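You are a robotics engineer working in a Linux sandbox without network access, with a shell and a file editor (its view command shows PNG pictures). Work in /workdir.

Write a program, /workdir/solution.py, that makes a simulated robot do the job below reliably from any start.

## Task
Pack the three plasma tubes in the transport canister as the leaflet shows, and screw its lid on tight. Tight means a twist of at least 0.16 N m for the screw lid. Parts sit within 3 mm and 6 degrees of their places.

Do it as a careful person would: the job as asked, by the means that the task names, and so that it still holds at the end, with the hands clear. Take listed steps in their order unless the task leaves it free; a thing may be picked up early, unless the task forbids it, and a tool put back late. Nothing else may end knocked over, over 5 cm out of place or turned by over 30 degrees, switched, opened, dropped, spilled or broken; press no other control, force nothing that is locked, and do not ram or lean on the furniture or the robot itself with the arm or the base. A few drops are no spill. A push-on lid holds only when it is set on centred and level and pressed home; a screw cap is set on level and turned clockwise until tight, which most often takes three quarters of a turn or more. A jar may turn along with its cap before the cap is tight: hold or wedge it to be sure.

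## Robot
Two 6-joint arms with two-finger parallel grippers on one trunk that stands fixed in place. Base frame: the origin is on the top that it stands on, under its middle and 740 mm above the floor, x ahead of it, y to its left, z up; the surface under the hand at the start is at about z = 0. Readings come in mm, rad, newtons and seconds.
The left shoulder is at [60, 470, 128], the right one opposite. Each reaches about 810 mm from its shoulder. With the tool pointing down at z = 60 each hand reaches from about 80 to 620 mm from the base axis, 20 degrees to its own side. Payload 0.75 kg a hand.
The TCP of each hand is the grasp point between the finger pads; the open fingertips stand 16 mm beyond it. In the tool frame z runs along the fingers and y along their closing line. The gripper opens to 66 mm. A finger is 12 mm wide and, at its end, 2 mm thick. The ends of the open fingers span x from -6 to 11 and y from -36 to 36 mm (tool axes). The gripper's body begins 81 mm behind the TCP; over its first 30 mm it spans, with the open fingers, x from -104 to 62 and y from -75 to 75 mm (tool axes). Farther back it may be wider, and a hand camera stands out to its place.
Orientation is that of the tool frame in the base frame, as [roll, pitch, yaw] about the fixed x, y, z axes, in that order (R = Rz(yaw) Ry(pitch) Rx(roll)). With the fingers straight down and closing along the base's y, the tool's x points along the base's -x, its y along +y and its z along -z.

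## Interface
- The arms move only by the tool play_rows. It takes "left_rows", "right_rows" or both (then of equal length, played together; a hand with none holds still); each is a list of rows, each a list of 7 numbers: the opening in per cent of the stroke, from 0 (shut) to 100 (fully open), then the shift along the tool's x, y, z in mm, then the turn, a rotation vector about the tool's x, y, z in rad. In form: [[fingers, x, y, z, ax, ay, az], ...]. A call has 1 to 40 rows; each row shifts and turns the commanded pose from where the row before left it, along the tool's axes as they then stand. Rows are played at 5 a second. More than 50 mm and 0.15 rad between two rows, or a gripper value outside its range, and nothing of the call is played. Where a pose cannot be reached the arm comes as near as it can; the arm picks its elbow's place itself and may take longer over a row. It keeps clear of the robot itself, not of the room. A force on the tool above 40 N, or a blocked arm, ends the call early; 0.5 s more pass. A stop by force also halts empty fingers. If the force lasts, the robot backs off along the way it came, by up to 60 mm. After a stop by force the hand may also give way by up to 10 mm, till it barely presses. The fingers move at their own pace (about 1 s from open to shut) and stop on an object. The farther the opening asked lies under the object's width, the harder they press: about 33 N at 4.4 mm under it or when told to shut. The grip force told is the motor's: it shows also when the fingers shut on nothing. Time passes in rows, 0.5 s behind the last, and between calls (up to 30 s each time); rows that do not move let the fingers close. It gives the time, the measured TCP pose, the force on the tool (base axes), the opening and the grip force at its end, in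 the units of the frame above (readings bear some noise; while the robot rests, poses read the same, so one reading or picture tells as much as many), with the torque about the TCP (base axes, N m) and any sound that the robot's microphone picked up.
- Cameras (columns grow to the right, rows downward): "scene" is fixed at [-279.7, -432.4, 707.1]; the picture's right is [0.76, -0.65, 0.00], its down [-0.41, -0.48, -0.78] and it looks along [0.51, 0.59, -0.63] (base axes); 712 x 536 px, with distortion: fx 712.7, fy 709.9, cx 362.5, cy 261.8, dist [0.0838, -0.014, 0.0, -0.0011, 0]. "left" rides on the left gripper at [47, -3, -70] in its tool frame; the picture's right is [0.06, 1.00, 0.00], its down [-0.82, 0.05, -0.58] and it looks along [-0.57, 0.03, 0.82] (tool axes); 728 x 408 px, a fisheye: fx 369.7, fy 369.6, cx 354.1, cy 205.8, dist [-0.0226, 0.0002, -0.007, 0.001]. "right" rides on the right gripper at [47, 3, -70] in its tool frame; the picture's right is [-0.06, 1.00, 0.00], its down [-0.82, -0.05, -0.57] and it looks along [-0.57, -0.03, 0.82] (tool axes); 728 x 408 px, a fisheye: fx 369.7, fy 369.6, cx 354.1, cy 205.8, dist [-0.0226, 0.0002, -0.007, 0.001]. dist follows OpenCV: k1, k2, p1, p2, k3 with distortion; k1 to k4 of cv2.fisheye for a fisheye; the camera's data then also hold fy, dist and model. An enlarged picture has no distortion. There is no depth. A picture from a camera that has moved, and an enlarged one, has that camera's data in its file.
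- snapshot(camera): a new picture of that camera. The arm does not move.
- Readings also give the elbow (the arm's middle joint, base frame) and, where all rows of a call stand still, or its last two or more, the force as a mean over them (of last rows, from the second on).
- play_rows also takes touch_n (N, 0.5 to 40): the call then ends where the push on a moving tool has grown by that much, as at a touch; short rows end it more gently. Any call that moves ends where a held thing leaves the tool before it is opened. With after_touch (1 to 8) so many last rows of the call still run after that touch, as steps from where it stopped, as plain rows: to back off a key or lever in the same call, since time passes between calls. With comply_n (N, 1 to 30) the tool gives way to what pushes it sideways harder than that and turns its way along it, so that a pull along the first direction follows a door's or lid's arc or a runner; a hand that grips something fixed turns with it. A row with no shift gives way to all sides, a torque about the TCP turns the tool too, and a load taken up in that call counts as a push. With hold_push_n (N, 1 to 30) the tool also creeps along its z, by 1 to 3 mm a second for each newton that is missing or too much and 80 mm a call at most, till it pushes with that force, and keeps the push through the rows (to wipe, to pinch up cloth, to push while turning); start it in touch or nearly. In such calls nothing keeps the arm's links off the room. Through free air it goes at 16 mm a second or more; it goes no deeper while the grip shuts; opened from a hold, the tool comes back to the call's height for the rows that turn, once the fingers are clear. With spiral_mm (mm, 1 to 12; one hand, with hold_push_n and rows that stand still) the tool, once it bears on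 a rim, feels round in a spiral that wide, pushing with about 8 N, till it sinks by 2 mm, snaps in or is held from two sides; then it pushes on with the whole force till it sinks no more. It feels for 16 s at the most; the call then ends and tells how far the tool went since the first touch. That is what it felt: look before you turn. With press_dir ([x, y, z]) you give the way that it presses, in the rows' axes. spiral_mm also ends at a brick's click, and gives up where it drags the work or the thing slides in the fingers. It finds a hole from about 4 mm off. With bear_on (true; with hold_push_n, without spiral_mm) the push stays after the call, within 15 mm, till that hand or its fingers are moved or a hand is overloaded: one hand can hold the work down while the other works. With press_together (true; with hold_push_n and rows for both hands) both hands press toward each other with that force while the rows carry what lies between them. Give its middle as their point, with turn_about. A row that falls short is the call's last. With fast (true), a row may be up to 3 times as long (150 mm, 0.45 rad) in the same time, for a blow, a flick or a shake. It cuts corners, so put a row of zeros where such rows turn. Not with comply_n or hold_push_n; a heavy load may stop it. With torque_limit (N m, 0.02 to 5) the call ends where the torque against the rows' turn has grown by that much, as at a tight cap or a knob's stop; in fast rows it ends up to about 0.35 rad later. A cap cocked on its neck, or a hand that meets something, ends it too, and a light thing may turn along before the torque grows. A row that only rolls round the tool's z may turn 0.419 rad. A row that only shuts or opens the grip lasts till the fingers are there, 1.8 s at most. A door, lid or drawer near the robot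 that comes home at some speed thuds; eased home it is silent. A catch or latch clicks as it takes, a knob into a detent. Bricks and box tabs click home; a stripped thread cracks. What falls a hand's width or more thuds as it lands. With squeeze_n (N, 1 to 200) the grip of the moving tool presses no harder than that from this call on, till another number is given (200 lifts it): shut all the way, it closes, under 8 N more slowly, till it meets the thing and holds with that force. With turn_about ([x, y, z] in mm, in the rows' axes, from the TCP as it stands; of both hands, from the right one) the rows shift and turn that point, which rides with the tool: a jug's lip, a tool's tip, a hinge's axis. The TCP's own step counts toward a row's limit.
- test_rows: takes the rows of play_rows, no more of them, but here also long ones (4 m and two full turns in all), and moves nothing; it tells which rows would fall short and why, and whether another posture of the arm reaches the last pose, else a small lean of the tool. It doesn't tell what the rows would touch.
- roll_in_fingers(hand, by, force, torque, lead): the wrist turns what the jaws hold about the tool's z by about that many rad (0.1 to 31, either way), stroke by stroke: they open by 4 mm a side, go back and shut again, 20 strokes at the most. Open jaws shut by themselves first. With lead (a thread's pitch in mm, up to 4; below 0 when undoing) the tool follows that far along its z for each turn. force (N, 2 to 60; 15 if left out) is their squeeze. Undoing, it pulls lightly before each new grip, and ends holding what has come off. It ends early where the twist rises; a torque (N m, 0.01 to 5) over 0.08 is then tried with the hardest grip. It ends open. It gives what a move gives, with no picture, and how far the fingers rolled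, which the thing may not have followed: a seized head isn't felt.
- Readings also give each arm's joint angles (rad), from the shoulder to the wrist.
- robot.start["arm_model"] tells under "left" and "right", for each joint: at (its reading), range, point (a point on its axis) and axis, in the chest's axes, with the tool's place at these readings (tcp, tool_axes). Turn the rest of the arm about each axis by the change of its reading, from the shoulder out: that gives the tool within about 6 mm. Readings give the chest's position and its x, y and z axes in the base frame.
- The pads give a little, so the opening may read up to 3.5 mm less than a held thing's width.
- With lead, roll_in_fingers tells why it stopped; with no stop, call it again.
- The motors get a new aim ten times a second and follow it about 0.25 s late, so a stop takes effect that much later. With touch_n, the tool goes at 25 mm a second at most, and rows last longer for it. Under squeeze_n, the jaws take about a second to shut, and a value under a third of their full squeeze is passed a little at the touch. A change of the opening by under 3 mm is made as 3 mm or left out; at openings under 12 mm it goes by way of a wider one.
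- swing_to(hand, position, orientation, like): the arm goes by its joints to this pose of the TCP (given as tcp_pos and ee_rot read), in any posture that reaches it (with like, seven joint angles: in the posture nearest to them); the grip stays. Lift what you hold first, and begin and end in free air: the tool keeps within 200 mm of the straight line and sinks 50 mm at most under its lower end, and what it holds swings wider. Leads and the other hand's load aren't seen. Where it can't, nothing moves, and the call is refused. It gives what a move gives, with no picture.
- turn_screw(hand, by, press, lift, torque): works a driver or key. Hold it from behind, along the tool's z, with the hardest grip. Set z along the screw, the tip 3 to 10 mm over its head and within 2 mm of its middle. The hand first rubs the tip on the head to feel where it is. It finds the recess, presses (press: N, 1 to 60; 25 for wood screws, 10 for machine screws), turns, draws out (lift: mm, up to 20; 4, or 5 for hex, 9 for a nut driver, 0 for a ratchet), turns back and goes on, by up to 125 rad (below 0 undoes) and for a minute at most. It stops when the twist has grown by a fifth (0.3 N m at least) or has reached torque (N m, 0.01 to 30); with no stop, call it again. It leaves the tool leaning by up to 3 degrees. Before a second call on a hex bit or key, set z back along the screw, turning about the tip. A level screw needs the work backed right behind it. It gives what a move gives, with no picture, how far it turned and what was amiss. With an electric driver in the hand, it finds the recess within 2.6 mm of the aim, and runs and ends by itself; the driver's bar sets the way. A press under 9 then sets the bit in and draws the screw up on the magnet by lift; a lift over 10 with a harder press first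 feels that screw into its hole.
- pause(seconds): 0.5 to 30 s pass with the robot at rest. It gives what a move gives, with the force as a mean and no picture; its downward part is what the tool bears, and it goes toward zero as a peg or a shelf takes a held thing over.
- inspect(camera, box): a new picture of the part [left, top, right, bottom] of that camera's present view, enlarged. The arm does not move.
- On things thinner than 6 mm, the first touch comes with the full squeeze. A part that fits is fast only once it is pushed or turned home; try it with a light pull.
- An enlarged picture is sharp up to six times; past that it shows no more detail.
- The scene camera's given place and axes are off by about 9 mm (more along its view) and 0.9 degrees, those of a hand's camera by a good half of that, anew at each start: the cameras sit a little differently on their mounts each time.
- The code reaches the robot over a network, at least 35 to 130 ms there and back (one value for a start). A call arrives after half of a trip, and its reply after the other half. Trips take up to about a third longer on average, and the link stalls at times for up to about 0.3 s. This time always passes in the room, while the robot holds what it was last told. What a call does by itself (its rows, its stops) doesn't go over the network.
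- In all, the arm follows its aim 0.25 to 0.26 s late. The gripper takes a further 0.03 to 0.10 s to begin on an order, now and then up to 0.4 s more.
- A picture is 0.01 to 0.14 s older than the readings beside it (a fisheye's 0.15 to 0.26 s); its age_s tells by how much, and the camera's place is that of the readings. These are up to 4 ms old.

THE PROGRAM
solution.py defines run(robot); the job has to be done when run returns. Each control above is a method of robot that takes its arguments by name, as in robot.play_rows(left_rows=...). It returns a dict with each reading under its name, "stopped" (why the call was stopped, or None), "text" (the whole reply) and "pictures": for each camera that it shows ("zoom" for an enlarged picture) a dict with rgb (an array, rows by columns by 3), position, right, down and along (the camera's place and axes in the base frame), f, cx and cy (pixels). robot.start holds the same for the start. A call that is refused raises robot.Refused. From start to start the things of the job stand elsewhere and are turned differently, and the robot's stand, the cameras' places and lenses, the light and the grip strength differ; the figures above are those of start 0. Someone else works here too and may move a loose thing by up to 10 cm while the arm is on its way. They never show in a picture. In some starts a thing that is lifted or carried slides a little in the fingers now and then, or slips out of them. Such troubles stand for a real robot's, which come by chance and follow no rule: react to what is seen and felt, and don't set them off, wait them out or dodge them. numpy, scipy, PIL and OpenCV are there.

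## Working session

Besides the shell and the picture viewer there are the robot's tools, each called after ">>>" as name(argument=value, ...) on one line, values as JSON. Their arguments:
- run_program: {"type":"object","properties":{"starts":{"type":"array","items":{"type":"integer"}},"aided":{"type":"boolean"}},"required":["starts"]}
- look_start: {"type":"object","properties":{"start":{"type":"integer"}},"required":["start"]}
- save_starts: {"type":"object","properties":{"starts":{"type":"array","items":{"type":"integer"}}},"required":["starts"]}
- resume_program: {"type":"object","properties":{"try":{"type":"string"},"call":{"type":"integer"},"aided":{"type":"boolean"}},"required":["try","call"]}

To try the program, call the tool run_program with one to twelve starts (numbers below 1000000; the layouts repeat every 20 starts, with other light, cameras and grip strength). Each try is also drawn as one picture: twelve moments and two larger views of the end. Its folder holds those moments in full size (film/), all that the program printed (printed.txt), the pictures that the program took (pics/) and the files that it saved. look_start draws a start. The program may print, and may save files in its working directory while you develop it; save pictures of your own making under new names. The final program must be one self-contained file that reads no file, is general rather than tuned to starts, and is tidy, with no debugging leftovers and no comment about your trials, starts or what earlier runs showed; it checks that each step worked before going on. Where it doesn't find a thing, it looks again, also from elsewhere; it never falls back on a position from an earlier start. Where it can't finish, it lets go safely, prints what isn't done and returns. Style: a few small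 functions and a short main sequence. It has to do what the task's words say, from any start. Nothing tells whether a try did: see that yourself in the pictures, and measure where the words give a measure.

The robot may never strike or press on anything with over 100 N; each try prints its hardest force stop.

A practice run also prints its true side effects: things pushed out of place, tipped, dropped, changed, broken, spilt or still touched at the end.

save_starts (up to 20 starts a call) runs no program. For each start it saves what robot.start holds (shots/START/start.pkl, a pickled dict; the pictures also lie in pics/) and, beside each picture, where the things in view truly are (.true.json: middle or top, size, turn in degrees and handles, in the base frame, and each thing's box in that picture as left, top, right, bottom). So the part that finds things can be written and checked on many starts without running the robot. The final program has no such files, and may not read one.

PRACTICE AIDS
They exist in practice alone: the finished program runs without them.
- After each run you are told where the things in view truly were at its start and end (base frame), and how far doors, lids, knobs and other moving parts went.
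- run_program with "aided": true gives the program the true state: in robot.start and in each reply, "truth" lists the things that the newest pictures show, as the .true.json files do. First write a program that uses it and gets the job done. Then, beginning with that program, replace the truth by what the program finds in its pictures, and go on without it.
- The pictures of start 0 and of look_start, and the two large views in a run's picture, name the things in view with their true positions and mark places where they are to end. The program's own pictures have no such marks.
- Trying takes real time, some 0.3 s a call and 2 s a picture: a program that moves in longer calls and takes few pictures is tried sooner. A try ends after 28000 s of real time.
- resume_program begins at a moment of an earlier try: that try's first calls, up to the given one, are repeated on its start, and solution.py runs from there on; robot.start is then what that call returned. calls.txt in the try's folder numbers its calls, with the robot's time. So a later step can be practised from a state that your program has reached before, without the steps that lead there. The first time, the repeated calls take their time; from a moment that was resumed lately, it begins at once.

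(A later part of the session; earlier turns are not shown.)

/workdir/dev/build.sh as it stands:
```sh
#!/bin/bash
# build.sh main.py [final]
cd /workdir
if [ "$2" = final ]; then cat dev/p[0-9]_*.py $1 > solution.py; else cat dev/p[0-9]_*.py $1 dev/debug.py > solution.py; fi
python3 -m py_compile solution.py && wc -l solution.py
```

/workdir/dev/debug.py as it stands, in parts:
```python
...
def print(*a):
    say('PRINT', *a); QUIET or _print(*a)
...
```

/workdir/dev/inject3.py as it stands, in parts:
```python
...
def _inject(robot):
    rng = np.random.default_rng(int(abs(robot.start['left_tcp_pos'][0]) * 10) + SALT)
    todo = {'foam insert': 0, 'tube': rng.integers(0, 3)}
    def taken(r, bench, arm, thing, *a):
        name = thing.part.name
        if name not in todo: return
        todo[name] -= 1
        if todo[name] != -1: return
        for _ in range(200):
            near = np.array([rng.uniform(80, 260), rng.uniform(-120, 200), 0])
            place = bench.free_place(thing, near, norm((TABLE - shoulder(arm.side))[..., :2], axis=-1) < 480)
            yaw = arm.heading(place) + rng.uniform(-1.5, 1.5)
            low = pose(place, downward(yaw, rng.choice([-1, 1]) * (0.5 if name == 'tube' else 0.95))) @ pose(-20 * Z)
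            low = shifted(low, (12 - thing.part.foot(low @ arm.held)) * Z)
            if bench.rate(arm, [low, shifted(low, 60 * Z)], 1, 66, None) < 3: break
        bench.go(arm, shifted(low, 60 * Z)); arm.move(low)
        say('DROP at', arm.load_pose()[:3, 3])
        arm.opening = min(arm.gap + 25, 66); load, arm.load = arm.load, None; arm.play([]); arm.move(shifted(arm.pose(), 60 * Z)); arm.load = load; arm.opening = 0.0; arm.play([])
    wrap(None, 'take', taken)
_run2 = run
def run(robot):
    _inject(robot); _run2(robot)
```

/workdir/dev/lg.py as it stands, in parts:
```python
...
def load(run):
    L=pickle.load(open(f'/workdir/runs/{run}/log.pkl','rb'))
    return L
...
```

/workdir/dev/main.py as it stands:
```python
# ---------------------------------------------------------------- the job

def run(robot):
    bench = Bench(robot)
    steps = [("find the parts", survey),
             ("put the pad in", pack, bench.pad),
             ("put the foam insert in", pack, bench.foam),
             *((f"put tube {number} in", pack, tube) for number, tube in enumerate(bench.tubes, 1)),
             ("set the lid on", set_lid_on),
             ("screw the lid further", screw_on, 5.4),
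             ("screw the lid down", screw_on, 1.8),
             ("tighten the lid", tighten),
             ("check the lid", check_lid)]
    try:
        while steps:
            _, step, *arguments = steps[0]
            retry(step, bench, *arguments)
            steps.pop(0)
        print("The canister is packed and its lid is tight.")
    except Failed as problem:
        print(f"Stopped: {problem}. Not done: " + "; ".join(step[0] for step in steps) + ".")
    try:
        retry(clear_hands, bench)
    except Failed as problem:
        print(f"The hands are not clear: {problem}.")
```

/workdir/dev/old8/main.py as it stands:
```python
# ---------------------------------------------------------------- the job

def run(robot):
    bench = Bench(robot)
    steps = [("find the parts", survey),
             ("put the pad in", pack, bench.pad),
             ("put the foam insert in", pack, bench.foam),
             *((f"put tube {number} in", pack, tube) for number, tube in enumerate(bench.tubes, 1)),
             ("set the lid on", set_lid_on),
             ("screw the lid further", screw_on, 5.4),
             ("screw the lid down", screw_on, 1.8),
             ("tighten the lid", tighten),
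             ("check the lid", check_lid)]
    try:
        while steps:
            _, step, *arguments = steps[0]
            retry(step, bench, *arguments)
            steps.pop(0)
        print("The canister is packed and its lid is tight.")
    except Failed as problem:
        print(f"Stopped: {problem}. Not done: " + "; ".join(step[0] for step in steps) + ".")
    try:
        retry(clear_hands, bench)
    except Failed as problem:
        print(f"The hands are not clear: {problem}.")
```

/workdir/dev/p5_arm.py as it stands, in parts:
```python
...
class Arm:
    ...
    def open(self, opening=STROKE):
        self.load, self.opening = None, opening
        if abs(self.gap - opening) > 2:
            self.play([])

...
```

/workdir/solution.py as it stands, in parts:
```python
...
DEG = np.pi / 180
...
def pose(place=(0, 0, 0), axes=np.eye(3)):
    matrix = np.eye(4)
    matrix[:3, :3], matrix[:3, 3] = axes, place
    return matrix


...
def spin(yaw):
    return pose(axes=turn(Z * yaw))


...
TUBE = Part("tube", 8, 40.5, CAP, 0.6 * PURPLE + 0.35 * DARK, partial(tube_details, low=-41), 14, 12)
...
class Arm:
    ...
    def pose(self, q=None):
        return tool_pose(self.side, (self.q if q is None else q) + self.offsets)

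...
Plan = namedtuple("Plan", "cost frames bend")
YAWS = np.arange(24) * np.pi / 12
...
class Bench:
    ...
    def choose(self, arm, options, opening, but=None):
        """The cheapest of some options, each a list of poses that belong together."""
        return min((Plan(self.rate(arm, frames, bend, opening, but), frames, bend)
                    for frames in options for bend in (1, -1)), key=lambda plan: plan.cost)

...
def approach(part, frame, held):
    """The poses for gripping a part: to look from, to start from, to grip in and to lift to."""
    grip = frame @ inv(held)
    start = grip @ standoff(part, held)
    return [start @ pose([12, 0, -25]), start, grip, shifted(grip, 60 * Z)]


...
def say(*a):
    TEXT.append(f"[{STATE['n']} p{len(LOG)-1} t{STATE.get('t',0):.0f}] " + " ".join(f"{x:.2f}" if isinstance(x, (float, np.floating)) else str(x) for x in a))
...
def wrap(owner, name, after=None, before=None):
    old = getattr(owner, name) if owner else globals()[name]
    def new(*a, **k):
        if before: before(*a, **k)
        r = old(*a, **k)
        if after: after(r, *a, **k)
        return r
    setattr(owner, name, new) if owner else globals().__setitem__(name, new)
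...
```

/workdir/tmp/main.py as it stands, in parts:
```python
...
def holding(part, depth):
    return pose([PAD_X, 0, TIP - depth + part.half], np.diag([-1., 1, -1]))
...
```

>>> run_program(starts=[161,162,163,165,166,168])

```text
start 161: the program ran to its end; ended at 776 s after 359 calls; force stops 0; side effects: none; picture: runs/064_start161/film.png
truly, at the start (base frame, mm): transport canister middle [171.0, -18.0, 31.0], turned -104.0 degrees; absorbent pad middle [112.0, 268.0, 18.0], turned -95.0 degrees; foam insert middle [234.0, 326.0, 25.0], turned 176.0 degrees; plasma tube middle [105.0, 199.0, 51.0], turned -95.0 degrees; plasma tube middle [145.0, 195.0, 51.0], turned -95.0 degrees; plasma tube middle [185.0, 192.0, 51.0], turned -95.0 degrees; screw lid middle [130.0, -248.0, 41.0], turned -73.0 degrees; canister leaflet middle [383.0, 17.0, 133.0], turned -93.0 degrees; lid board middle [126.0, -206.0, 7.0], turned -117.0 degrees; tube board middle [144.0, 235.0, 19.0], turned -95.0 degrees
truly, at the end (base frame, mm): transport canister middle [173.0, -21.0, 31.0], turned -125.0 degrees; foam insert middle [174.0, -21.0, 45.0], turned 161.0 degrees; plasma tube middle [162.0, -24.0, 61.0], turned -122.0 degrees; screw lid middle [173.0, -21.0, 80.0], turned 98.0 degrees; tube board middle [144.0, 235.0, 19.0], turned -95.0 degrees; lid board middle [126.0, -206.0, 7.0], turned -117.0 degrees; canister leaflet middle [383.0, 17.0, 133.0], turned -93.0 degrees
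the tube caught on the way in; trying again
The lid has taken a twist of 0.37 N m.
The canister is packed and its lid is tight.

start 162: the program ran to its end; ended at 838 s after 397 calls; force stops 0; side effects: none; picture: runs/064_start162/film.png
truly, at the start (base frame, mm): transport canister middle [101.0, -89.0, 31.0], turned -127.0 degrees; absorbent pad middle [43.0, 230.0, 18.0], turned 20.0 degrees; foam insert middle [175.0, 271.0, 30.0], turned -48.0 degrees; plasma tube middle [88.0, 132.0, 51.0], turned -87.0 degrees; plasma tube middle [128.0, 134.0, 51.0], turned -87.0 degrees; plasma tube middle [168.0, 136.0, 51.0], turned -87.0 degrees; screw lid middle [131.0, -206.0, 34.0], turned -111.0 degrees; canister leaflet middle [355.0, -152.0, 133.0], turned -84.0 degrees; tube board middle [121.0, 174.0, 19.0], turned -87.0 degrees; lid board middle [51.0, -278.0, 7.0], turned -78.0 degrees
truly, at the end (base frame, mm): transport canister middle [104.0, -39.0, 31.0], turned -147.0 degrees; foam insert middle [104.0, -39.0, 45.0], turned -78.0 degrees; plasma tube middle [112.0, -48.0, 61.0], turned -104.0 degrees; plasma tube middle [92.0, -41.0, 61.0], turned -19.0 degrees; screw lid middle [104.0, -39.0, 80.0], turned 70.0 degrees; lid board middle [51.0, -278.0, 7.0], turned -78.0 degrees; tube board middle [121.0, 174.0, 19.0], turned -87.0 degrees; canister leaflet middle [355.0, -152.0, 133.0], turned -84.0 degrees
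the tube caught on the way in; trying again
The lid has taken a twist of 0.55 N m.
The canister is packed and its lid is tight.

start 163: the program ran to its end; ended at 745 s after 356 calls; force stops 0; side effects: none; picture: runs/064_start163/film.png
truly, at the start (base frame, mm): transport canister middle [117.0, -16.0, 31.0], turned -97.0 degrees; absorbent pad middle [20.0, 264.0, 18.0], turned 94.0 degrees; foam insert middle [203.0, 276.0, 30.0], turned 45.0 degrees; plasma tube middle [63.0, 170.0, 51.0], turned -90.0 degrees; plasma tube middle [103.0, 170.0, 51.0], turned -90.0 degrees; plasma tube middle [143.0, 170.0, 51.0], turned -90.0 degrees; screw lid middle [160.0, -145.0, 38.0], turned -35.0 degrees; canister leaflet middle [399.0, 15.0, 133.0], turned -106.0 degrees; tube board middle [98.0, 210.0, 19.0], turned -90.0 degrees
truly, at the end (base frame, mm): transport canister middle [120.0, -16.0, 31.0], turned -118.0 degrees; absorbent pad middle [120.0, -17.0, 12.0], turned 98.0 degrees; foam insert middle [120.0, -16.0, 45.0], turned -110.0 degrees; plasma tube middle [108.0, -11.0, 61.0], turned -127.0 degrees; plasma tube middle [123.0, -28.0, 61.0], turned -100.0 degrees; plasma tube middle [129.0, -8.0, 61.0], turned -49.0 degrees; screw lid middle [120.0, -16.0, 80.0], turned 143.0 degrees; tube board middle [98.0, 210.0, 19.0], turned -90.0 degrees; lid board middle [108.0, -186.0, 7.0], turned -123.0 degrees; canister leaflet middle [399.0, 15.0, 133.0], turned -106.0 degrees
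the foam insert is not where it was; trying again
the tube caught on the way in; trying again
The lid has taken a twist of 0.36 N m.
The canister is packed and its lid is tight.

start 165: the program ran to its end; ended at 913 s after 413 calls; force stops 0; side effects: none; picture: runs/064_start165/film.png
truly, at the start (base frame, mm): transport canister middle [112.0, -29.0, 31.0], turned -83.0 degrees; absorbent pad middle [55.0, 135.0, 15.0], turned 136.0 degrees; foam insert middle [173.0, 279.0, 25.0], turned 34.0 degrees; plasma tube middle [112.0, 108.0, 51.0], turned -96.0 degrees; plasma tube middle [151.0, 104.0, 51.0], turned -96.0 degrees; plasma tube middle [191.0, 100.0, 51.0], turned -96.0 degrees; screw lid middle [78.0, -293.0, 37.0], turned -110.0 degrees; canister leaflet middle [380.0, 60.0, 133.0], turned -91.0 degrees; tube board middle [151.0, 144.0, 19.0], turned -96.0 degrees; lid board middle [29.0, -246.0, 7.0], turned -81.0 degrees
truly, at the end (base frame, mm): transport canister middle [118.0, -33.0, 31.0], turned -100.0 degrees; foam insert middle [118.0, -33.0, 45.0], turned 21.0 degrees; plasma tube middle [126.0, -24.0, 61.0], turned -178.0 degrees; plasma tube middle [105.0, -32.0, 61.0], turned -94.0 degrees; screw lid middle [118.0, -33.0, 80.0], turned 3.0 degrees; lid board middle [29.0, -246.0, 7.0], turned -81.0 degrees; tube board middle [151.0, 145.0, 19.0], turned -96.0 degrees; canister leaflet middle [380.0, 60.0, 133.0], turned -91.0 degrees
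the tube has left the fingers; looking in the canister
the tube is not in the canister; trying again
the tube caught on the way in; trying again
The lid has taken a twist of 0.45 N m.
The canister is packed and its lid is tight.

start 166: the program ran to its end; ended at 789 s after 375 calls; force stops 0; side effects: none; picture: runs/064_start166/film.png
truly, at the start (base frame, mm): transport canister middle [126.0, -59.0, 31.0], turned -69.0 degrees; absorbent pad middle [21.0, 148.0, 18.0], turned -151.0 degrees; foam insert middle [176.0, 286.0, 30.0], turned -25.0 degrees; plasma tube middle [76.0, 129.0, 51.0], turned -76.0 degrees; plasma tube middle [114.0, 138.0, 51.0], turned -76.0 degrees; plasma tube middle [153.0, 148.0, 51.0], turned -76.0 degrees; screw lid middle [93.0, -288.0, 37.0], turned 121.0 degrees; canister leaflet middle [390.0, -61.0, 133.0], turned -102.0 degrees; tube board middle [100.0, 176.0, 19.0], turned -76.0 degrees; lid board middle [145.0, -246.0, 7.0], turned -94.0 degrees
truly, at the end (base frame, mm): transport canister middle [123.0, -43.0, 31.0], turned -85.0 degrees; foam insert middle [124.0, -44.0, 45.0], turned -65.0 degrees; plasma tube middle [134.0, -51.0, 61.0], turned -95.0 degrees; screw lid middle [123.0, -43.0, 80.0], turned -89.0 degrees; lid board middle [145.0, -246.0, 7.0], turned -94.0 degrees; tube board middle [100.0, 176.0, 19.0], turned -76.0 degrees; canister leaflet middle [390.0, -61.0, 133.0], turned -102.0 degrees
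the tube caught on the way in; trying again
The lid has taken a twist of 0.51 N m.
The canister is packed and its lid is tight.

start 168: the program ran to its end; ended at 799 s after 372 calls; force stops 0; side effects: none; picture: runs/064_start168/film.png
truly, at the start (base frame, mm): transport canister middle [162.0, 31.0, 31.0], turned -67.0 degrees; absorbent pad middle [141.0, 259.0, 17.0], turned 109.0 degrees; foam insert middle [274.0, 290.0, 25.0], turned 178.0 degrees; plasma tube middle [64.0, 152.0, 51.0], turned -102.0 degrees; plasma tube middle [103.0, 144.0, 51.0], turned -102.0 degrees; plasma tube middle [142.0, 136.0, 51.0], turned -102.0 degrees; screw lid middle [167.0, -134.0, 30.0], turned 175.0 degrees; canister leaflet middle [452.0, -41.0, 133.0], turned -77.0 degrees; lid board middle [146.0, -223.0, 7.0], turned -95.0 degrees; tube board middle [106.0, 184.0, 19.0], turned -102.0 degrees
truly, at the end (base frame, mm): transport canister middle [163.0, 22.0, 31.0], turned -87.0 degrees; absorbent pad middle [162.0, 22.0, 12.0], turned 28.0 degrees; foam insert middle [163.0, 22.0, 45.0], turned 116.0 degrees; plasma tube middle [162.0, 10.0, 61.0], turned -105.0 degrees; plasma tube middle [173.0, 27.0, 61.0], turned -105.0 degrees; plasma tube middle [152.0, 29.0, 61.0], turned -61.0 degrees; screw lid middle [163.0, 22.0, 80.0], turned 139.0 degrees; lid board middle [146.0, -223.0, 7.0], turned -95.0 degrees; tube board middle [106.0, 184.0, 19.0], turned -102.0 degrees; canister leaflet middle [452.0, -41.0, 133.0], turned -77.0 degrees
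the tube caught on the way in; trying again
The lid has taken a twist of 0.37 N m.
The canister is packed and its lid is tight.
```

```bash
cd /workdir; for s in 161 162 163 165 166 168; do echo "== $s"; grep -E "MISS|sits|PRINT the tube" runs/064_start$s/say.txt | cut -c1-190; done; sed -n '/STEP tube/,/left the fingers/p' runs/064_start165/say.txt | tail -22 | cut -c1-220
```

```text
== 161
[163 p48 t374] MISS by [6.1  4.16 0.  ] in tool [-6.11  4.15 -0.01]
[172 p50 t386]   sits False end [10.71  4.71 -3.81] 0.87 believed [ 7.17  3.55 -4.63] canister [-0.56 -0.17  0.47] 1.00 0.51
[173 p50 t391] PRINT the tube caught on the way in; trying again
[186 p55 t410]   sits True end [ 0.49  0.89 -5.6 ] 0.88 believed [ 0.42  0.79 -5.77] canister [-0.3   0.23 -0.31] 0.96 0.40
[215 p63 t465]   sits True end [-0.77  1.49 -5.45] 0.88 believed [-0.31  1.48 -5.92] canister [ 0.23 -0.2  -0.06] 0.85 0.46
[246 p71 t522]   sits True end [ 0.59 -0.13 -6.05] 0.93 believed [ 0.52  0.14 -5.54] canister [-0.26 -0.8   0.85] 1.00 0.29
== 162
[199 p54 t431]   sits True end [ 0.04 -0.1  -4.48] 0.89 believed [ 0.07 -0.33 -4.35] canister [-0.02  0.31  0.54] 0.99 0.36
[230 p62 t493]   sits True end [ 0.    0.26 -5.16] 0.94 believed [ 0.05  0.2  -5.33] canister [ 0.2  -0.33  1.62] 0.99 0.45
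[258 p68 t546] MISS by [-6.52  0.25  0.  ] in tool [-5.52 -3.47 -0.07]
[263 p68 t554] PRINT the tube caught on the way in; trying again
[275 p73 t573]   sits True end [ 0.15  0.24 -4.93] 0.92 believed [ 0.26  0.25 -4.77] canister [ 0.04  0.97 -0.07] 0.99 0.41
== 163
[178 p52 t377]   sits True end [ 0.19  0.3  -6.64] 0.87 believed [ 0.24  0.15 -6.77] canister [-0.11  0.12  0.41] 0.98 0.47
[205 p58 t434] MISS by [ 4.38 -5.19  0.  ] in tool [4.38 5.19 0.05]
[209 p58 t440] PRINT the tube caught on the way in; trying again
[221 p63 t457]   sits True end [ 0.37 -0.47 -5.11] 0.95 believed [ 0.33 -0.44 -5.13] canister [ 0.55 -0.38  1.57] 0.84 0.49
[250 p71 t508]   sits True end [-0.08  0.24 -4.93] 0.87 believed [ 0.75 -0.09 -3.15] canister [ 0.27 -0.37  0.85] 1.00 0.39
== 165
[170 p52 t384]   sits True end [-0.24  0.19 -3.02] 0.85 believed [ 0.07  0.25 -3.07] canister [-0.5   0.3   0.09] 1.00 0.31
[189 p55 t428] PRINT the tube has left the fingers; looking in the canister
[211 p63 t495] PRINT the tube is not in the canister; trying again
[238 p69 t554] MISS by [ 5.9  -1.83  0.  ] in tool [-5.9  -1.83 -0.07]
[242 p71 t558]   sits False end [ 9.51 -0.34 -4.43] 0.85 believed [ 6.26 -1.86 -4.8 ] canister [0.2  0.03 0.71] 1.00 0.44
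[243 p71 t562] PRINT the tube caught on the way in; trying again
[256 p76 t581]   sits True end [-1.03  0.83 -3.48] 0.93 believed [-0.88  0.66 -4.84] canister [-0.12  0.58 -0.05] 0.96 0.43
[290 p84 t641]   sits True end [-0.17 -0.2  -5.28] 0.82 believed [-0.06 -0.35 -5.4 ] canister [-0.07 -0.24 -0.46] 1.00 0.44
== 166
[181 p51 t389]   sits True end [ 0.22 -0.17 -5.93] 0.93 believed [ 0.32 -0.15 -5.9 ] canister [ 0.42 -0.14 -0.25] 0.99 0.48
[210 p59 t446]   sits True end [ 0.45  0.   -3.93] 0.94 believed [ 0.65 -0.05 -4.17] canister [ 0.5  -0.59  1.08] 0.95 0.47
[237 p65 t499] MISS by [ 1.84 -5.63  0.  ] in tool [-1.22  5.8  -0.03]
[244 p67 t507]   sits False end [ -5.19 -10.41   0.93] 0.78 believed [ 1.1  -6.39 -2.31] canister [-0.07 -1.05 -0.49] 0.99 0.36
[245 p67 t511] PRINT the tube caught on the way in; trying again
[256 p72 t527]   sits True end [ 1.23 -0.55 -3.25] 0.92 believed [ 1.19 -0.69 -3.27] canister [ 0.18  0.21 -0.7 ] 1.00 0.52
== 168
[165 p50 t370]   sits True end [ 1.33  0.44 -5.52] 0.96 believed [ 1.16  0.18 -5.74] canister [ 0.25  0.13 -0.87] 0.84 0.53
[191 p56 t418] MISS by [-5.64  4.75  0.  ] in tool [-4.21 -6.05 -0.02]
[196 p58 t423]   sits False end [-8.99  4.41 -2.8 ] 0.88 believed [-6.92  3.52 -3.4 ] canister [ 0.1  -0.86  0.49] 0.89 0.41
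[197 p58 t427] PRINT the tube caught on the way in; trying again
[208 p63 t442]   sits True end [-0.26 -0.15 -6.15] 0.83 believed [-0.33 -0.11 -6.13] canister [ 0.43 -0.15  2.09] 0.97 0.42
[237 p71 t495]   sits True end [ 1.98 -1.76 -3.5 ] 0.83 believed [ 0.69 -0.27 -4.41] canister [ 0.42 -0.42  0.08] 0.98 0.42
[308 p87 t683]   gripped right lid gap 58.90 cost 2.42 bend 1 off [-0.9   1.21  0.61] q [ 1.17 -0.58  2.72  0.35  0.87 -0.74]
[312 p88 t693]   load [ 5.1 -0.1 21.4] ax[ 0.01  0.   -1.  ] 0.95 0.78 gap 58.90
[313 p89 t693]   see canister [117.5 -30.5  30.8] ax[ 0.01 -0.    1.  ] 0.90 0.62  
[314 p90 t693]   holes -170.27
[325 p90 t723] STEP screw_on
[329 p91 t735]   see lid [117.2 -32.2  83.6] ax[-0.  0.  1.] 0.98 1.00  
[334 p91 t744]   gripped right lid gap 58.70 cost 0.69 bend 1 off [-1.07 -0.52 -0.45] q [ 1.44  0.32  1.56  0.03  1.26 -2.57]
[339 p91 t761] STEP screw_on
[342 p92 t770]   see lid [117.3 -33.7  81. ] ax[-0.  0.  1.] 0.97 1.00  
[348 p92 t781]   gripped right lid gap 59.10 cost 0.39 bend 1 off [-0.15 -0.39  0.26] q [ 1.44  0.33  1.54  0.03  1.26 -0.86]
[352 p92 t791] STEP tighten
[352 p92 t791]   tightening right 0.92 1 0.14 0.30
[358 p93 t804]   see lid [117.8 -36.1  79.3] ax[ 0. -0.  1.] 0.97 1.00  
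[367 p94 t822]   see lid [117.6 -31.3  78.7] ax[-0. -0.  1.] 0.97 1.00  
[372 p94 t831]   gripped left lid gap 59.10 cost 0.14 bend 1 off [-0.31 -0.82 -1.61] q [1.46 0.56 1.14 0.01 1.42 0.07]
[401 p94 t881]   twist 0.45 [-0.03, 0.02, 0.19, 0.22, 0.2, 0.22, 0.25, 0.26, 0.26, 0.29, 0.34, 0.31, 0.33, 0.35, -0.02, -0.02, 0.22, 0.36, 0.3, 0.35, 0.34, 0.33, 0.47, 0.03]
[401 p94 t881] PRINT The lid has taken a twist of 0.45 N m.
[408 p94 t898] STEP check_lid
[412 p95 t905]   see lid [118.3 -35.3  80.3] ax[-0.  0.  1.] 0.97 1.00  
[412 p95 t905] PRINT The canister is packed and its lid is tight.
[412 p95 t905] STEP clear_hands
[413 p95 t913] END real 1631.46
```

```bash
cd /workdir; grep -n "" runs/064_start165/say.txt | awk -F'[][ ]' '$2>=170 && $2<=245' | cut -c1-220 | head -60; python3 - <<'EOF'
import pickle,numpy as np
np.set_printoptions(precision=1,suppress=True)
for m in pickle.load(open('/workdir/runs/064_start165/moves.pkl','rb')):
    if 180<=m['n']<=191: print(m['n'],m['arm'],m['at'],m['gap'],m['F'])
EOF
```

```text
64:[170 p52 t384]   see canister [116.9 -27.4  30. ] ax[0. 0. 1.] 1.00 0.31  
65:[170 p52 t384]   sits True end [-0.24  0.19 -3.02] 0.85 believed [ 0.07  0.25 -3.07] canister [-0.5   0.3   0.09] 1.00 0.31
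66:[170 p52 t384]   lowered [0.17 0.33 1.92] [2.7, -20.0, 3.8]
67:[170 p52 t384]   hover [ 0.17  0.33 30.74]
68:[174 p52 t394]   lowered [-0.86 -0.04  0.06] [0.1, -2.8, 5.1]
69:[179 p53 t407]   see canister [117.7 -27.8  29.3] ax[ 0.01 -0.    1.  ] 0.97 0.61  
70:[180 p54 t407]   excess tube 0.34 
71:[180 p54 t407] STEP tube pack
72:[183 p55 t415]   see tube [151.5 105.8  49. ] ax[-0.  0.  1.] 0.97 1.00  
73:[187 p55 t424]   gripped left tube gap 14.60 cost 0.23 bend 1 off [-0.83  1.31 -1.37] q [ 1.34  0.14  1.86  0.01  1.12 -1.8 ]
74:[188 p55 t426] STOPPED play_rows stopped in row 6 (left hand): the held thing left the tool; the commanded pose is now the measured one
75:[189 p55 t428] PRINT the tube has left the fingers; looking in the canister
76:[194 p56 t437]   see canister [117.5 -27.7  29. ] ax[0.01 0.   1.  ] 0.93 0.64  
77:[200 p58 t460]   see canister [117.6 -30.5  31.4] ax[0.01 0.01 1.  ] 0.94 0.61  
78:[205 p60 t477]   see canister [117.3 -27.   30.6] ax[-0.01  0.01  1.  ] 0.92 0.57  
79:[210 p62 t495]   see canister [117.5 -30.8  31.4] ax[0.01 0.   1.  ] 0.97 0.61  
80:[211 p63 t495]   excess tube None 
81:[211 p63 t495] PRINT the tube is not in the canister; trying again
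82:[217 p65 t516]   see tube [149.6 105.7  48.1] ax[ 0.04 -0.    1.  ] 0.97 1.00  
83:[220 p66 t523]   see tube [150.2 105.5  48.2] ax[0.02 0.   1.  ] 0.86 1.00  
84:[226 p66 t534]   gripped left tube gap 14.60 cost 0.26 bend 1 off [ 1.35  0.75 -1.71] q [1.32 0.15 1.85 0.   1.12 1.33]
85:[231 p67 t544]   load [ 5.6 -0.3 39.6] ax[ 0.01  0.01 -1.  ] 0.85 0.70 gap 14.60
86:[232 p68 t544]   see canister [117.2 -27.6  29.5] ax[0. 0. 1.] 0.95 0.56  
87:[233 p69 t544]   holes -45.41
88:[238 p69 t554] MISS by [ 5.9  -1.83  0.  ] in tool [-5.9  -1.83 -0.07]
89:[239 p69 t556]   hover [-0.46  0.35  8.4 ]
90:[242 p71 t558]   see canister [117.4 -27.5  30.2] ax[-0.02 -0.01  1.  ] 1.00 0.44  
91:[242 p71 t558]   sits False end [ 9.51 -0.34 -4.43] 0.85 believed [ 6.26 -1.86 -4.8 ] canister [0.2  0.03 0.71] 1.00 0.44
92:[243 p71 t562] PRINT the tube caught on the way in; trying again
181 left [181.1 -30.8 147.9] 30.2 [4.8, -12.4, 4.1]
182 left [160.1 105.6 138.7] 30.2 [4.0, -12.2, 2.2]
184 left [148.4 106.2 114.7] 30.2 [1.7, -1.1, 5.0]
185 left [147.9 106.1 112.8] 30.2 [0.6, -0.2, 4.3]
186 left [147.5 106.7  92.6] 30.2 [0.8, -0.8, 5.2]
187 left [147.1 107.1  90.1] 14.6 [-1.2, -1.6, 6.5]
190 left [146.3 108.4 144.3] 0.0 [-0.5, -1.0, -7.4]
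191 left [171.9   6.6 156.6] 0.0 [-5.3, 13.7, -4.2]
```

```bash
cd /workdir/dev; python3 - <<'EOF'
s=open('inject3.py').read()
s=s.replace("todo = {'foam insert': 0, 'tube': rng.integers(0, 3)}","todo = {'tube': rng.integers(0, 3)}")
s=s.replace("    wrap(None, 'take', taken)\n","""    wrap(None, 'take', taken)
    old, force = plan_grasp, {'left': 1, 'below': rng.choice([28, 56])}
    def forced(bench, arms, thing, pitches, nxt):
        if thing.part is not TUBE or not force['left']: return old(bench, arms, thing, pitches, nxt)
        best = None, None, Plan(np.inf, None, 1)
        if 90 in pitches:
            for arm in arms:
                for pitch in pitches:
                    held = holding(TUBE, pitch * DEG) @ pose(force['below'] * Z)
                    plan = bench.choose(arm, [approach(TUBE, thing.pose @ spin(yaw), held) for yaw in YAWS], TUBE.opening, thing)
                    if plan.cost < best[2].cost and bench.choose(arm, nxt(arm, held), TUBE.opening, thing).cost < np.inf: best = arm, held, plan
            force['left'] = 0; say('BODY GRIP', force['below'], best[2].cost)
        return best
    globals()['plan_grasp'] = forced
""")
open('inject5.py','w').write(s)
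EOF
cd ..; dev/build.sh dev/main.py; (echo "SALT=5"; cat dev/inject5.py) >> solution.py; python3 -m py_compile solution.py
```

```text
1842 solution.py
```

>>> run_program(starts=[180,187,189,191,194,197])

```text
start 180: the program ran to its end; ended at 1078 s after 482 calls; force stops 0; side effects: none; picture: runs/065_start180/film.png
truly, at the start (base frame, mm): transport canister middle [179.0, 17.0, 31.0], turned -112.0 degrees; absorbent pad middle [112.0, 249.0, 18.0], turned -91.0 degrees; foam insert middle [262.0, 267.0, 25.0], turned 132.0 degrees; plasma tube middle [110.0, 179.0, 51.0], turned -91.0 degrees; plasma tube middle [150.0, 178.0, 51.0], turned -91.0 degrees; plasma tube middle [190.0, 177.0, 51.0], turned -91.0 degrees; screw lid middle [245.0, -232.0, 30.0], turned 177.0 degrees; canister leaflet middle [429.0, -20.0, 133.0], turned -111.0 degrees; lid board middle [142.0, -187.0, 7.0], turned -99.0 degrees; tube board middle [146.0, 218.0, 19.0], turned -91.0 degrees
truly, at the end (base frame, mm): transport canister middle [178.0, 11.0, 31.0], turned -128.0 degrees; absorbent pad middle [178.0, 12.0, 12.0], turned -91.0 degrees; foam insert middle [178.0, 11.0, 45.0], turned 135.0 degrees; plasma tube middle [167.0, 14.0, 61.0], turned 37.0 degrees; plasma tube middle [181.0, 0.0, 61.0], turned -110.0 degrees; screw lid middle [178.0, 11.0, 80.0], turned 48.0 degrees; tube board middle [146.0, 218.0, 19.0], turned -91.0 degrees; lid board middle [142.0, -187.0, 7.0], turned -99.0 degrees
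the tube has left the fingers; looking in the canister
the tube is not in the canister; trying again
The lid has taken a twist of 0.48 N m.
The canister is packed and its lid is tight.

start 187: the program ran to its end; ended at 936 s after 426 calls; force stops 0; side effects: none; picture: runs/065_start187/film.png
truly, at the start (base frame, mm): transport canister middle [150.0, -119.0, 31.0], turned -106.0 degrees; absorbent pad middle [67.0, 121.0, 18.0], turned 168.0 degrees; foam insert middle [247.0, 203.0, 25.0], turned -126.0 degrees; plasma tube middle [108.0, 73.0, 51.0], turned -92.0 degrees; plasma tube middle [148.0, 72.0, 51.0], turned -92.0 degrees; plasma tube middle [188.0, 70.0, 51.0], turned -92.0 degrees; screw lid middle [94.0, -244.0, 35.0], turned 95.0 degrees; canister leaflet middle [413.0, -137.0, 133.0], turned -104.0 degrees; tube board middle [144.0, 112.0, 19.0], turned -92.0 degrees; lid board middle [161.0, -302.0, 7.0], turned -96.0 degrees
truly, at the end (base frame, mm): transport canister middle [141.0, -44.0, 31.0], turned -122.0 degrees; absorbent pad middle [140.0, -44.0, 12.0], turned 163.0 degrees; foam insert middle [141.0, -44.0, 45.0], turned -118.0 degrees; plasma tube middle [129.0, -38.0, 61.0], turned -129.0 degrees; plasma tube middle [151.0, -38.0, 61.0], turned 37.0 degrees; plasma tube middle [141.0, -57.0, 61.0], turned -109.0 degrees; screw lid middle [141.0, -44.0, 80.0], turned -125.0 degrees; lid board middle [161.0, -302.0, 7.0], turned -96.0 degrees; canister leaflet middle [413.0, -137.0, 133.0], turned -104.0 degrees; tube board middle [144.0, 112.0, 19.0], turned -92.0 degrees
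the tube has left the fingers; looking in the canister
the tube is not in the canister; trying again
The lid has taken a twist of 0.65 N m.
The canister is packed and its lid is tight.

start 189: the program ran to its end; ended at 933 s after 418 calls; force stops 0; side effects: none; picture: runs/065_start189/film.png
truly, at the start (base frame, mm): transport canister middle [193.0, -27.0, 31.0], turned -59.0 degrees; absorbent pad middle [131.0, 274.0, 16.0], turned -120.0 degrees; foam insert middle [206.0, 262.0, 32.0], turned 123.0 degrees; plasma tube middle [55.0, 168.0, 51.0], turned -104.0 degrees; plasma tube middle [94.0, 159.0, 51.0], turned -104.0 degrees; plasma tube middle [133.0, 149.0, 51.0], turned -104.0 degrees; screw lid middle [97.0, -212.0, 35.0], turned 167.0 degrees; canister leaflet middle [411.0, 51.0, 133.0], turned -80.0 degrees; lid board middle [180.0, -197.0, 7.0], turned -118.0 degrees; tube board middle [99.0, 199.0, 19.0], turned -104.0 degrees
truly, at the end (base frame, mm): transport canister middle [194.0, -29.0, 31.0], turned -79.0 degrees; absorbent pad middle [194.0, -28.0, 12.0], turned 168.0 degrees; foam insert middle [194.0, -29.0, 45.0], turned 103.0 degrees; plasma tube middle [186.0, -20.0, 61.0], turned -123.0 degrees; screw lid middle [194.0, -29.0, 80.0], turned -50.0 degrees; lid board middle [180.0, -197.0, 7.0], turned -118.0 degrees; tube board middle [99.0, 199.0, 19.0], turned -104.0 degrees; canister leaflet middle [411.0, 51.0, 133.0], turned -80.0 degrees
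the tube has left the fingers; looking in the canister
the tube is not in the canister; trying again
The lid has taken a twist of 0.50 N m.
The canister is packed and its lid is tight.

start 191: the program ran to its end; ended at 990 s after 447 calls; force stops 0; side effects: none; picture: runs/065_start191/film.png
truly, at the start (base frame, mm): transport canister middle [88.0, 46.0, 31.0], turned -89.0 degrees; absorbent pad middle [3.0, 279.0, 18.0], turned -17.0 degrees; foam insert middle [189.0, 349.0, 30.0], turned 161.0 degrees; plasma tube middle [50.0, 220.0, 51.0], turned -90.0 degrees; plasma tube middle [90.0, 220.0, 51.0], turned -90.0 degrees; plasma tube middle [130.0, 220.0, 51.0], turned -90.0 degrees; screw lid middle [66.0, -110.0, 41.0], turned 85.0 degrees; canister leaflet middle [355.0, -45.0, 133.0], turned -84.0 degrees
truly, at the end (base frame, mm): transport canister middle [124.0, 32.0, 31.0], turned -114.0 degrees; foam insert middle [124.0, 32.0, 45.0], turned 95.0 degrees; plasma tube middle [136.0, 34.0, 61.0], turned -111.0 degrees; screw lid middle [124.0, 32.0, 80.0], turned -162.0 degrees; tube board middle [85.0, 260.0, 19.0], turned -90.0 degrees; lid board middle [33.0, -140.0, 7.0], turned -90.0 degrees; canister leaflet middle [355.0, -45.0, 133.0], turned -84.0 degrees
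the tube has left the fingers; looking in the canister
the tube is not in the canister; trying again
The lid has taken a twist of 0.58 N m.
The canister is packed and its lid is tight.

start 194: the program ran to its end; ended at 1573 s after 827 calls; force stops 0; side effects: none; picture: runs/065_start194/film.png
truly, at the start (base frame, mm): transport canister middle [146.0, 59.0, 31.0], turned -87.0 degrees; absorbent pad middle [33.0, 186.0, 17.0], turned 175.0 degrees; foam insert middle [168.0, 372.0, 25.0], turned -3.0 degrees; plasma tube middle [87.0, 193.0, 51.0], turned -84.0 degrees; plasma tube middle [127.0, 197.0, 51.0], turned -84.0 degrees; plasma tube middle [167.0, 201.0, 51.0], turned -84.0 degrees; screw lid middle [54.0, -89.0, 37.0], turned -166.0 degrees; tube board middle [118.0, 236.0, 19.0], turned -84.0 degrees; canister leaflet middle [396.0, -6.0, 133.0], turned -93.0 degrees
truly, at the end (base frame, mm): transport canister middle [136.0, 34.0, 31.0], turned -58.0 degrees; foam insert middle [135.0, 34.0, 45.0], turned -47.0 degrees; plasma tube middle [132.0, 46.0, 61.0], turned 124.0 degrees; screw lid middle [136.0, 34.0, 80.0], turned 149.0 degrees; tube board middle [118.0, 236.0, 19.0], turned -84.0 degrees; lid board middle [62.0, -157.0, 7.0], turned -125.0 degrees
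the left arm was stopped; trying again
the tube has left the fingers; looking in the canister
the tube is not in the canister; trying again
The lid has taken a twist of 0.50 N m.
The canister is packed and its lid is tight.

start 197: the program ran to its end; ended at 1009 s after 449 calls; force stops 0; side effects: none; picture: runs/065_start197/film.png
truly, at the start (base frame, mm): transport canister middle [207.0, -105.0, 31.0], turned -64.0 degrees; absorbent pad middle [120.0, 122.0, 18.0], turned -80.0 degrees; foam insert middle [212.0, 204.0, 30.0], turned -32.0 degrees; plasma tube middle [132.0, 53.0, 51.0], turned -80.0 degrees; plasma tube middle [172.0, 60.0, 51.0], turned -80.0 degrees; plasma tube middle [211.0, 67.0, 51.0], turned -80.0 degrees; screw lid middle [100.0, -273.0, 37.0], turned 74.0 degrees; canister leaflet middle [387.0, -146.0, 133.0], turned -87.0 degrees; tube board middle [160.0, 99.0, 19.0], turned -80.0 degrees; lid board middle [176.0, -275.0, 7.0], turned -104.0 degrees
truly, at the end (base frame, mm): transport canister middle [187.0, -27.0, 31.0], turned -82.0 degrees; absorbent pad middle [187.0, -27.0, 12.0], turned -117.0 degrees; foam insert middle [187.0, -27.0, 45.0], turned -156.0 degrees; plasma tube middle [199.0, -28.0, 61.0], turned -121.0 degrees; plasma tube middle [182.0, -15.0, 61.0], turned -101.0 degrees; plasma tube middle [180.0, -36.0, 61.0], turned -111.0 degrees; screw lid middle [187.0, -27.0, 80.0], turned -158.0 degrees; lid board middle [176.0, -275.0, 7.0], turned -104.0 degrees; canister leaflet middle [387.0, -146.0, 133.0], turned -87.0 degrees; tube board middle [160.0, 99.0, 19.0], turned -80.0 degrees
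the canister is not where it was; trying again
the tube has left the fingers; looking in the canister
the tube is not in the canister; trying again
The lid has taken a twist of 0.51 N m.
The canister is packed and its lid is tight.
```

```bash
cd /workdir; for s in 180 187 189 191 194 197; do echo "== $s"; sed -n '/DROP/,$p' runs/065_start$s/say.txt | grep -E "DROP|BODY|sits|gripped (left|right) tube|PRINT|stood|load|excess tube" | cut -c1-175 | head -14; done; grep -E "STEP" runs/065_start194/say.txt; grep twist runs/065_start194/say.txt | cut -c1-1500
```

```text
== 180
[191 p53 t443] DROP at [238.01  92.45  50.63]
[194 p53 t450] PRINT the tube has left the fingers; looking in the canister
[210 p61 t488]   excess tube None 
[210 p61 t488] PRINT the tube is not in the canister; trying again
[219 p65 t510] BODY GRIP 28 1.93
[229 p66 t534]   gripped left tube gap 11.80 cost 1.93 bend 1 off [0.11 1.31 3.19] q [ 1.1   0.33  1.86 -0.03  0.88  1.98]
[234 p67 t544]   load [11.2  0.2 13.4] ax[-1.   -0.   -0.01] 0.83 0.79 gap 11.80
[241 p67 t559]   stood
[251 p68 t583]   gripped left tube gap 14.60 cost 2.40 bend 1 off [ 1.87  0.8  -0.86] q [-0.01  0.12  2.46  0.94  1.   -2.52]
[256 p69 t599]   load [-18.6   0.2  34.7] ax[ 0.71 -0.   -0.7 ] 0.93 0.72 gap 14.60
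[267 p73 t614]   sits True end [-0.3   1.4  -5.33] 0.92 believed [-0.26  1.34 -5.41] canister [-0.37  0.68 -3.47] 1.00 0.14
[279 p75 t640]   excess tube -0.65 
[286 p76 t655]   gripped left tube gap 14.60 cost 0.16 bend 1 off [ 0.95 -0.35 -1.16] q [ 1.14 -0.02  2.07  0.06  1.06  0.61]
[291 p77 t665]   load [ 5.7  0.  40.3] ax[-0.01  0.   -1.  ] 0.87 0.70 gap 14.60
== 187
[170 p47 t386] DROP at [286.57 106.92  50.94]
[173 p47 t394] PRINT the tube has left the fingers; looking in the canister
[192 p55 t450]   excess tube None 
[192 p55 t450] PRINT the tube is not in the canister; trying again
[200 p58 t472] BODY GRIP 28 0.47
[208 p59 t491]   gripped left tube gap 11.80 cost 0.47 bend 1 off [-1.12 -0.62  0.97] q [0.96 0.39 1.75 0.19 1.08 0.59]
[213 p60 t503]   load [-1.5  0.1 10.9] ax[1. 0. 0.] 0.89 0.85 gap 11.80
[220 p60 t518]   stood
[228 p61 t535]   gripped left tube gap 14.70 cost 2.15 bend 1 off [-0.62  0.74 -0.43] q [ 0.06  0.12  2.46  0.8   1.1  -2.56]
[233 p62 t550]   load [-19.3  -0.3  33.9] ax[ 0.71  0.01 -0.7 ] 0.82 0.72 gap 14.70
[245 p66 t566]   sits True end [ 0.13  0.91 -5.42] 0.83 believed [ 0.07  0.93 -5.73] canister [ 1.05 -0.74  0.88] 1.00 0.23
[257 p68 t591]   excess tube -1.92 
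[264 p69 t606]   gripped left tube gap 14.70 cost 0.28 bend 1 off [ 0.3   0.   -1.21] q [ 1.44  0.23  1.75  0.02  1.18 -0.63]
[269 p70 t616]   load [ 4.   0.  39.8] ax[ 0.01  0.   -1.  ] 0.87 0.70 gap 14.70
== 189
[154 p45 t369] DROP at [107.13  31.72  52.17]
[157 p45 t376] PRINT the tube has left the fingers; looking in the canister
[175 p53 t427]   excess tube None 
[175 p53 t427] PRINT the tube is not in the canister; trying again
[184 p57 t454] BODY GRIP 28 1.15
[193 p58 t473]   gripped left tube gap 11.70 cost 1.15 bend 1 off [-1.15 -2.2  -0.03] q [ 1.43  0.51  1.56 -0.02  1.03  0.57]
[198 p59 t485]   load [ 7.4  0.1 11.4] ax[-1.   -0.01 -0.01] 0.84 0.86 gap 11.70
[205 p59 t500]   stood
[218 p60 t528]   gripped left tube gap 14.80 cost 2.34 bend 1 off [ 0.46 -0.86 -0.2 ] q [ 0.02  0.13  2.45  0.74  1.13 -2.58]
[223 p61 t543]   load [-19.2   0.   35. ] ax[ 0.71  0.   -0.71] 0.92 0.72 gap 14.60
[234 p65 t558]   sits True end [-0.31 -0.24 -6.24] 0.88 believed [-0.3  -0.33 -6.24] canister [-0.1   1.06 -0.39] 0.92 0.21
[246 p67 t582]   excess tube -0.45 
[253 p68 t598]   gripped left tube gap 14.80 cost 0.16 bend 1 off [-0.69 -0.87 -1.35] q [ 1.34  0.01  2.03  0.01  1.12 -1.25]
[258 p69 t608]   load [ 4.6  0.2 40.7] ax[ 0.01  0.   -1.  ] 0.92 0.71 gap 14.80
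== 191
[246 p63 t532] DROP at [56.16 97.87 50.56]
[249 p63 t539] PRINT the tube has left the fingers; looking in the canister
[269 p71 t596]   excess tube None 
[269 p71 t596] PRINT the tube is not in the canister; trying again
[276 p74 t613] BODY GRIP 56 2.82
[284 p75 t636]   gripped left tube gap 11.70 cost 2.82 bend 1 off [ 3.29  0.76 -0.91] q [ 1.47  0.22  2.06  0.32  0.82 -2.9 ]
[289 p76 t652]   load [-21.6   0.2  13.9] ax[-1.    0.    0.02] 0.80 0.87 gap 11.50
[296 p76 t665]   stood
[305 p77 t687]   gripped left tube gap 14.60 cost 2.59 bend 1 off [ 0.26 -0.22 -0.5 ] q [ 0.29  0.31  2.14  0.53  1.29 -2.66]
[310 p78 t701]   load [-18.5  -0.3  34.7] ax[ 0.71  0.01 -0.71] 0.91 0.72 gap 14.60
[320 p82 t714]   sits True end [ 1.22  2.23 -5.78] 0.87 believed [ 1.64  1.24 -5.51] canister [  0.11  -1.44 -12.4 ] 1.00 0.12
[333 p84 t746]   excess tube -2.01 
[350 p86 t787]   load [ 3.4 -0.1 20.6] ax[ 0.02  0.01 -1.  ] 0.99 0.77 gap 59.00
[435 p92 t959] PRINT The lid has taken a twist of 0.58 N m.
== 194
[212 p55 t483] DROP at [216.05 107.5   51.95]
[215 p55 t490] PRINT the tube has left the fingers; looking in the canister
[226 p61 t512]   excess tube None 
[226 p61 t512] PRINT the tube is not in the canister; trying again
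[235 p65 t536] BODY GRIP 56 0.66
[243 p66 t557]   gripped left tube gap 11.80 cost 0.66 bend 1 off [-0.01 -1.67 -0.43] q [1.17 0.31 1.9  0.01 0.92 2.54]
[248 p67 t572]   load [27.5 -0.  12.1] ax[ 1.   -0.01  0.04] 0.82 0.85 gap 11.80
[255 p67 t586]   stood
[265 p68 t606]   gripped left tube gap 14.60 cost 2.26 bend 1 off [-0.99 -0.17 -0.3 ] q [ 0.13  0.27  2.22  0.68  1.25 -2.6 ]
[270 p69 t621]   load [-19.9   0.   34.5] ax[ 0.71 -0.   -0.71] 0.94 0.72 gap 14.60
[278 p73 t631]   sits True end [-2.08 -0.24 -5.33] 0.91 believed [-1.99 -0.38 -5.54] canister [-0.64  0.25 -3.52] 0.78 0.22
[290 p75 t655]   excess tube -0.03 
[297 p76 t671]   gripped left tube gap 14.60 cost 0.22 bend 1 off [ 0.01 -1.33 -0.77] q [ 1.45 -0.15  2.22  0.06  1.1  -1.42]
[302 p77 t680]   load [ 3.7 -0.6 42.2] ax[ 0.01  0.02 -1.  ] 0.87 0.71 gap 14.60
== 197
[176 p55 t437] DROP at [122.88 235.49  51.03]
[179 p55 t444] PRINT the tube has left the fingers; looking in the canister
[195 p63 t492]   excess tube None 
[195 p63 t492] PRINT the tube is not in the canister; trying again
[202 p66 t510] BODY GRIP 56 0.38
[210 p67 t530]   gripped left tube gap 11.60 cost 0.38 bend 1 off [-0.12 -0.44 -1.16] q [ 1.34 -0.17  2.56 -0.15  0.55  0.01]
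[215 p68 t543]   load [-22.    0.1  13.1] ax[-1.    0.   -0.04] 0.83 0.87 gap 11.60
[222 p68 t557]   stood
[235 p69 t586]   gripped left tube gap 14.30 cost 2.20 bend 1 off [ 1.04 -0.37 -1.08] q [ 0.25  0.3   2.17  0.57  1.29 -2.62]
[240 p70 t600]   load [-18.8   0.   33.3] ax[ 0.71  0.   -0.71] 0.90 0.71 gap 14.30
[251 p74 t614]   sits True end [-0.47  0.64 -7.31] 0.96 believed [-0.52  0.47 -7.53] canister [-1.36  0.82 -1.54] 0.95 0.17
[262 p76 t636]   excess tube -0.15 
[272 p77 t656]   gripped left tube gap 14.60 cost 0.29 bend 1 off [ 0.67  0.2  -0.95] q [ 1.31  0.29  1.65  0.03  1.19 -1.53]
[277 p78 t665]   load [ 3.2  0.4 40.8] ax[ 0.01 -0.01 -1.  ] 0.84 0.70 gap 14.60
[0 p-1 t0] STEP survey
[0 p-1 t0] STEP find_mount
[3 p0 t7] STEP find_mount
[50 p20 t140] STEP canister bring_in_reach
[99 p35 t265] STEP pad pack
[128 p40 t323] STEP foam insert pack
[167 p46 t395] STEP tube pack
[197 p54 t447] STEP tube pack
[290 p75 t655] STEP tube pack
[321 p83 t711] STEP set_lid_on
[353 p88 t786] STEP screw_on
[366 p89 t822] STEP screw_on
[381 p90 t854] STEP tighten
[822 p92 t1557] STEP check_lid
[826 p93 t1564] STEP clear_hands
[814 p92 t1540]   twist 0.50 [-0.05, 0.05, 0.03, 0.05, 0.05, 0.05, 0.04, 0.1, 0.08, 0.08, 0.05, 0.02, 0.05, 0.05, 0.0, -0.06, 0.07, 0.11, 0.04, 0.05, 0.1, 0.02, 0.1, 0.02, -0.01, 0.09, 0.09, 0.01, 0.01, -0.08, 0.07, 0.08, 0.12, 0.06, 0.08, 0.1, -0.05, 0.08, 0.04, 0.08, 0.13, 0.01, 0.03, -0.08, 0.04, 0.04, 0.1, 0.1, 0.06, 0.03, 0.02, 0.08, 0.07, 0.07, 0.07, 0.07, 0.05, -0.06, 0.04, 0.02, 0.04, 0.03, 0.0, 0.12, 0.06, 0.09, 0.03, 0.03, 0.11, 0.03, 0.08, 0.04, 0.05, 0.04, 0.04, 0.07, 0.07, 0.06, 0.07, 0.04, 0.1, 0.04, 0.09, 0.09, -0.05, 0.0, 0.08, 0.03, 0.06, 0.07, 0.05, 0.05, 0.06, 0.07, 0.07, 0.01, -0.01, 0.06, 0.0, -0.03, 0.01, 0.02, 0.11, 0.09, 0.03, 0.08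, 0.08, 0.05, 0.01, 0.03, 0.04, 0.05, -0.04, -0.07, 0.06, 0.02, 0.03, 0.14, 0.02, 0.04, 0.03, 0.04, 0.03, 0.06, 0.04, 0.05, -0.07, -0.02, 0.05, 0.06, 0.09, 0.08, 0.04, 0.03, 0.09, 0.04, 0.07, 0.03, 0.13, 0.08, -0.04, -0.02, 0.02, 0.06, 0.09, 0.09, 0.04, 0.04, 0.04, 0.0, 0.03, 0.06, 0.11, 0.05, -0.05, -0.07, 0.02, 0.08, 0.01, 0.03, 0.06, 0.02, 0.13, 0.07, 0.08, 0.06, 0.12, 0.1, -0.07, -0.06, 0.03, 0.04, 0.0, 0.08, 0.07, 0.09, 0.09, 0.06, 0.11, 0.03, 0.03, 0.11, -0.11, -0.02, 0.0, 0.05, 0.07, 0.1, 0.06, 0.1, 0.1, 0.07, 0.07, 0.09, 0.09, 0.1, -0.04, -0.06, 0.07, 0.04, 0.05, 0.09, 0.07, 0.06, 0.06, 0.02, 0.08, 0.07, 0.1, 0.05, -0.1, -0.05, 0.04, 0.01, -0.01, 0.05, 0.02, 0.03, 0.04, -0.01, 0.04, 0.07, 0.06, 0.09, -0.05, -0.02, 0.06, 0.1, 0.08, 0.07, 0.06, 0.11, 0.06, 0.03, 0.03, 0.07, 0.09, 0.05, -0.07, -0.03, 0.08, 0.02, 0.02, 0.
[814 p92 t1540] PRINT The lid has taken a twist of 0.50 N m.
```

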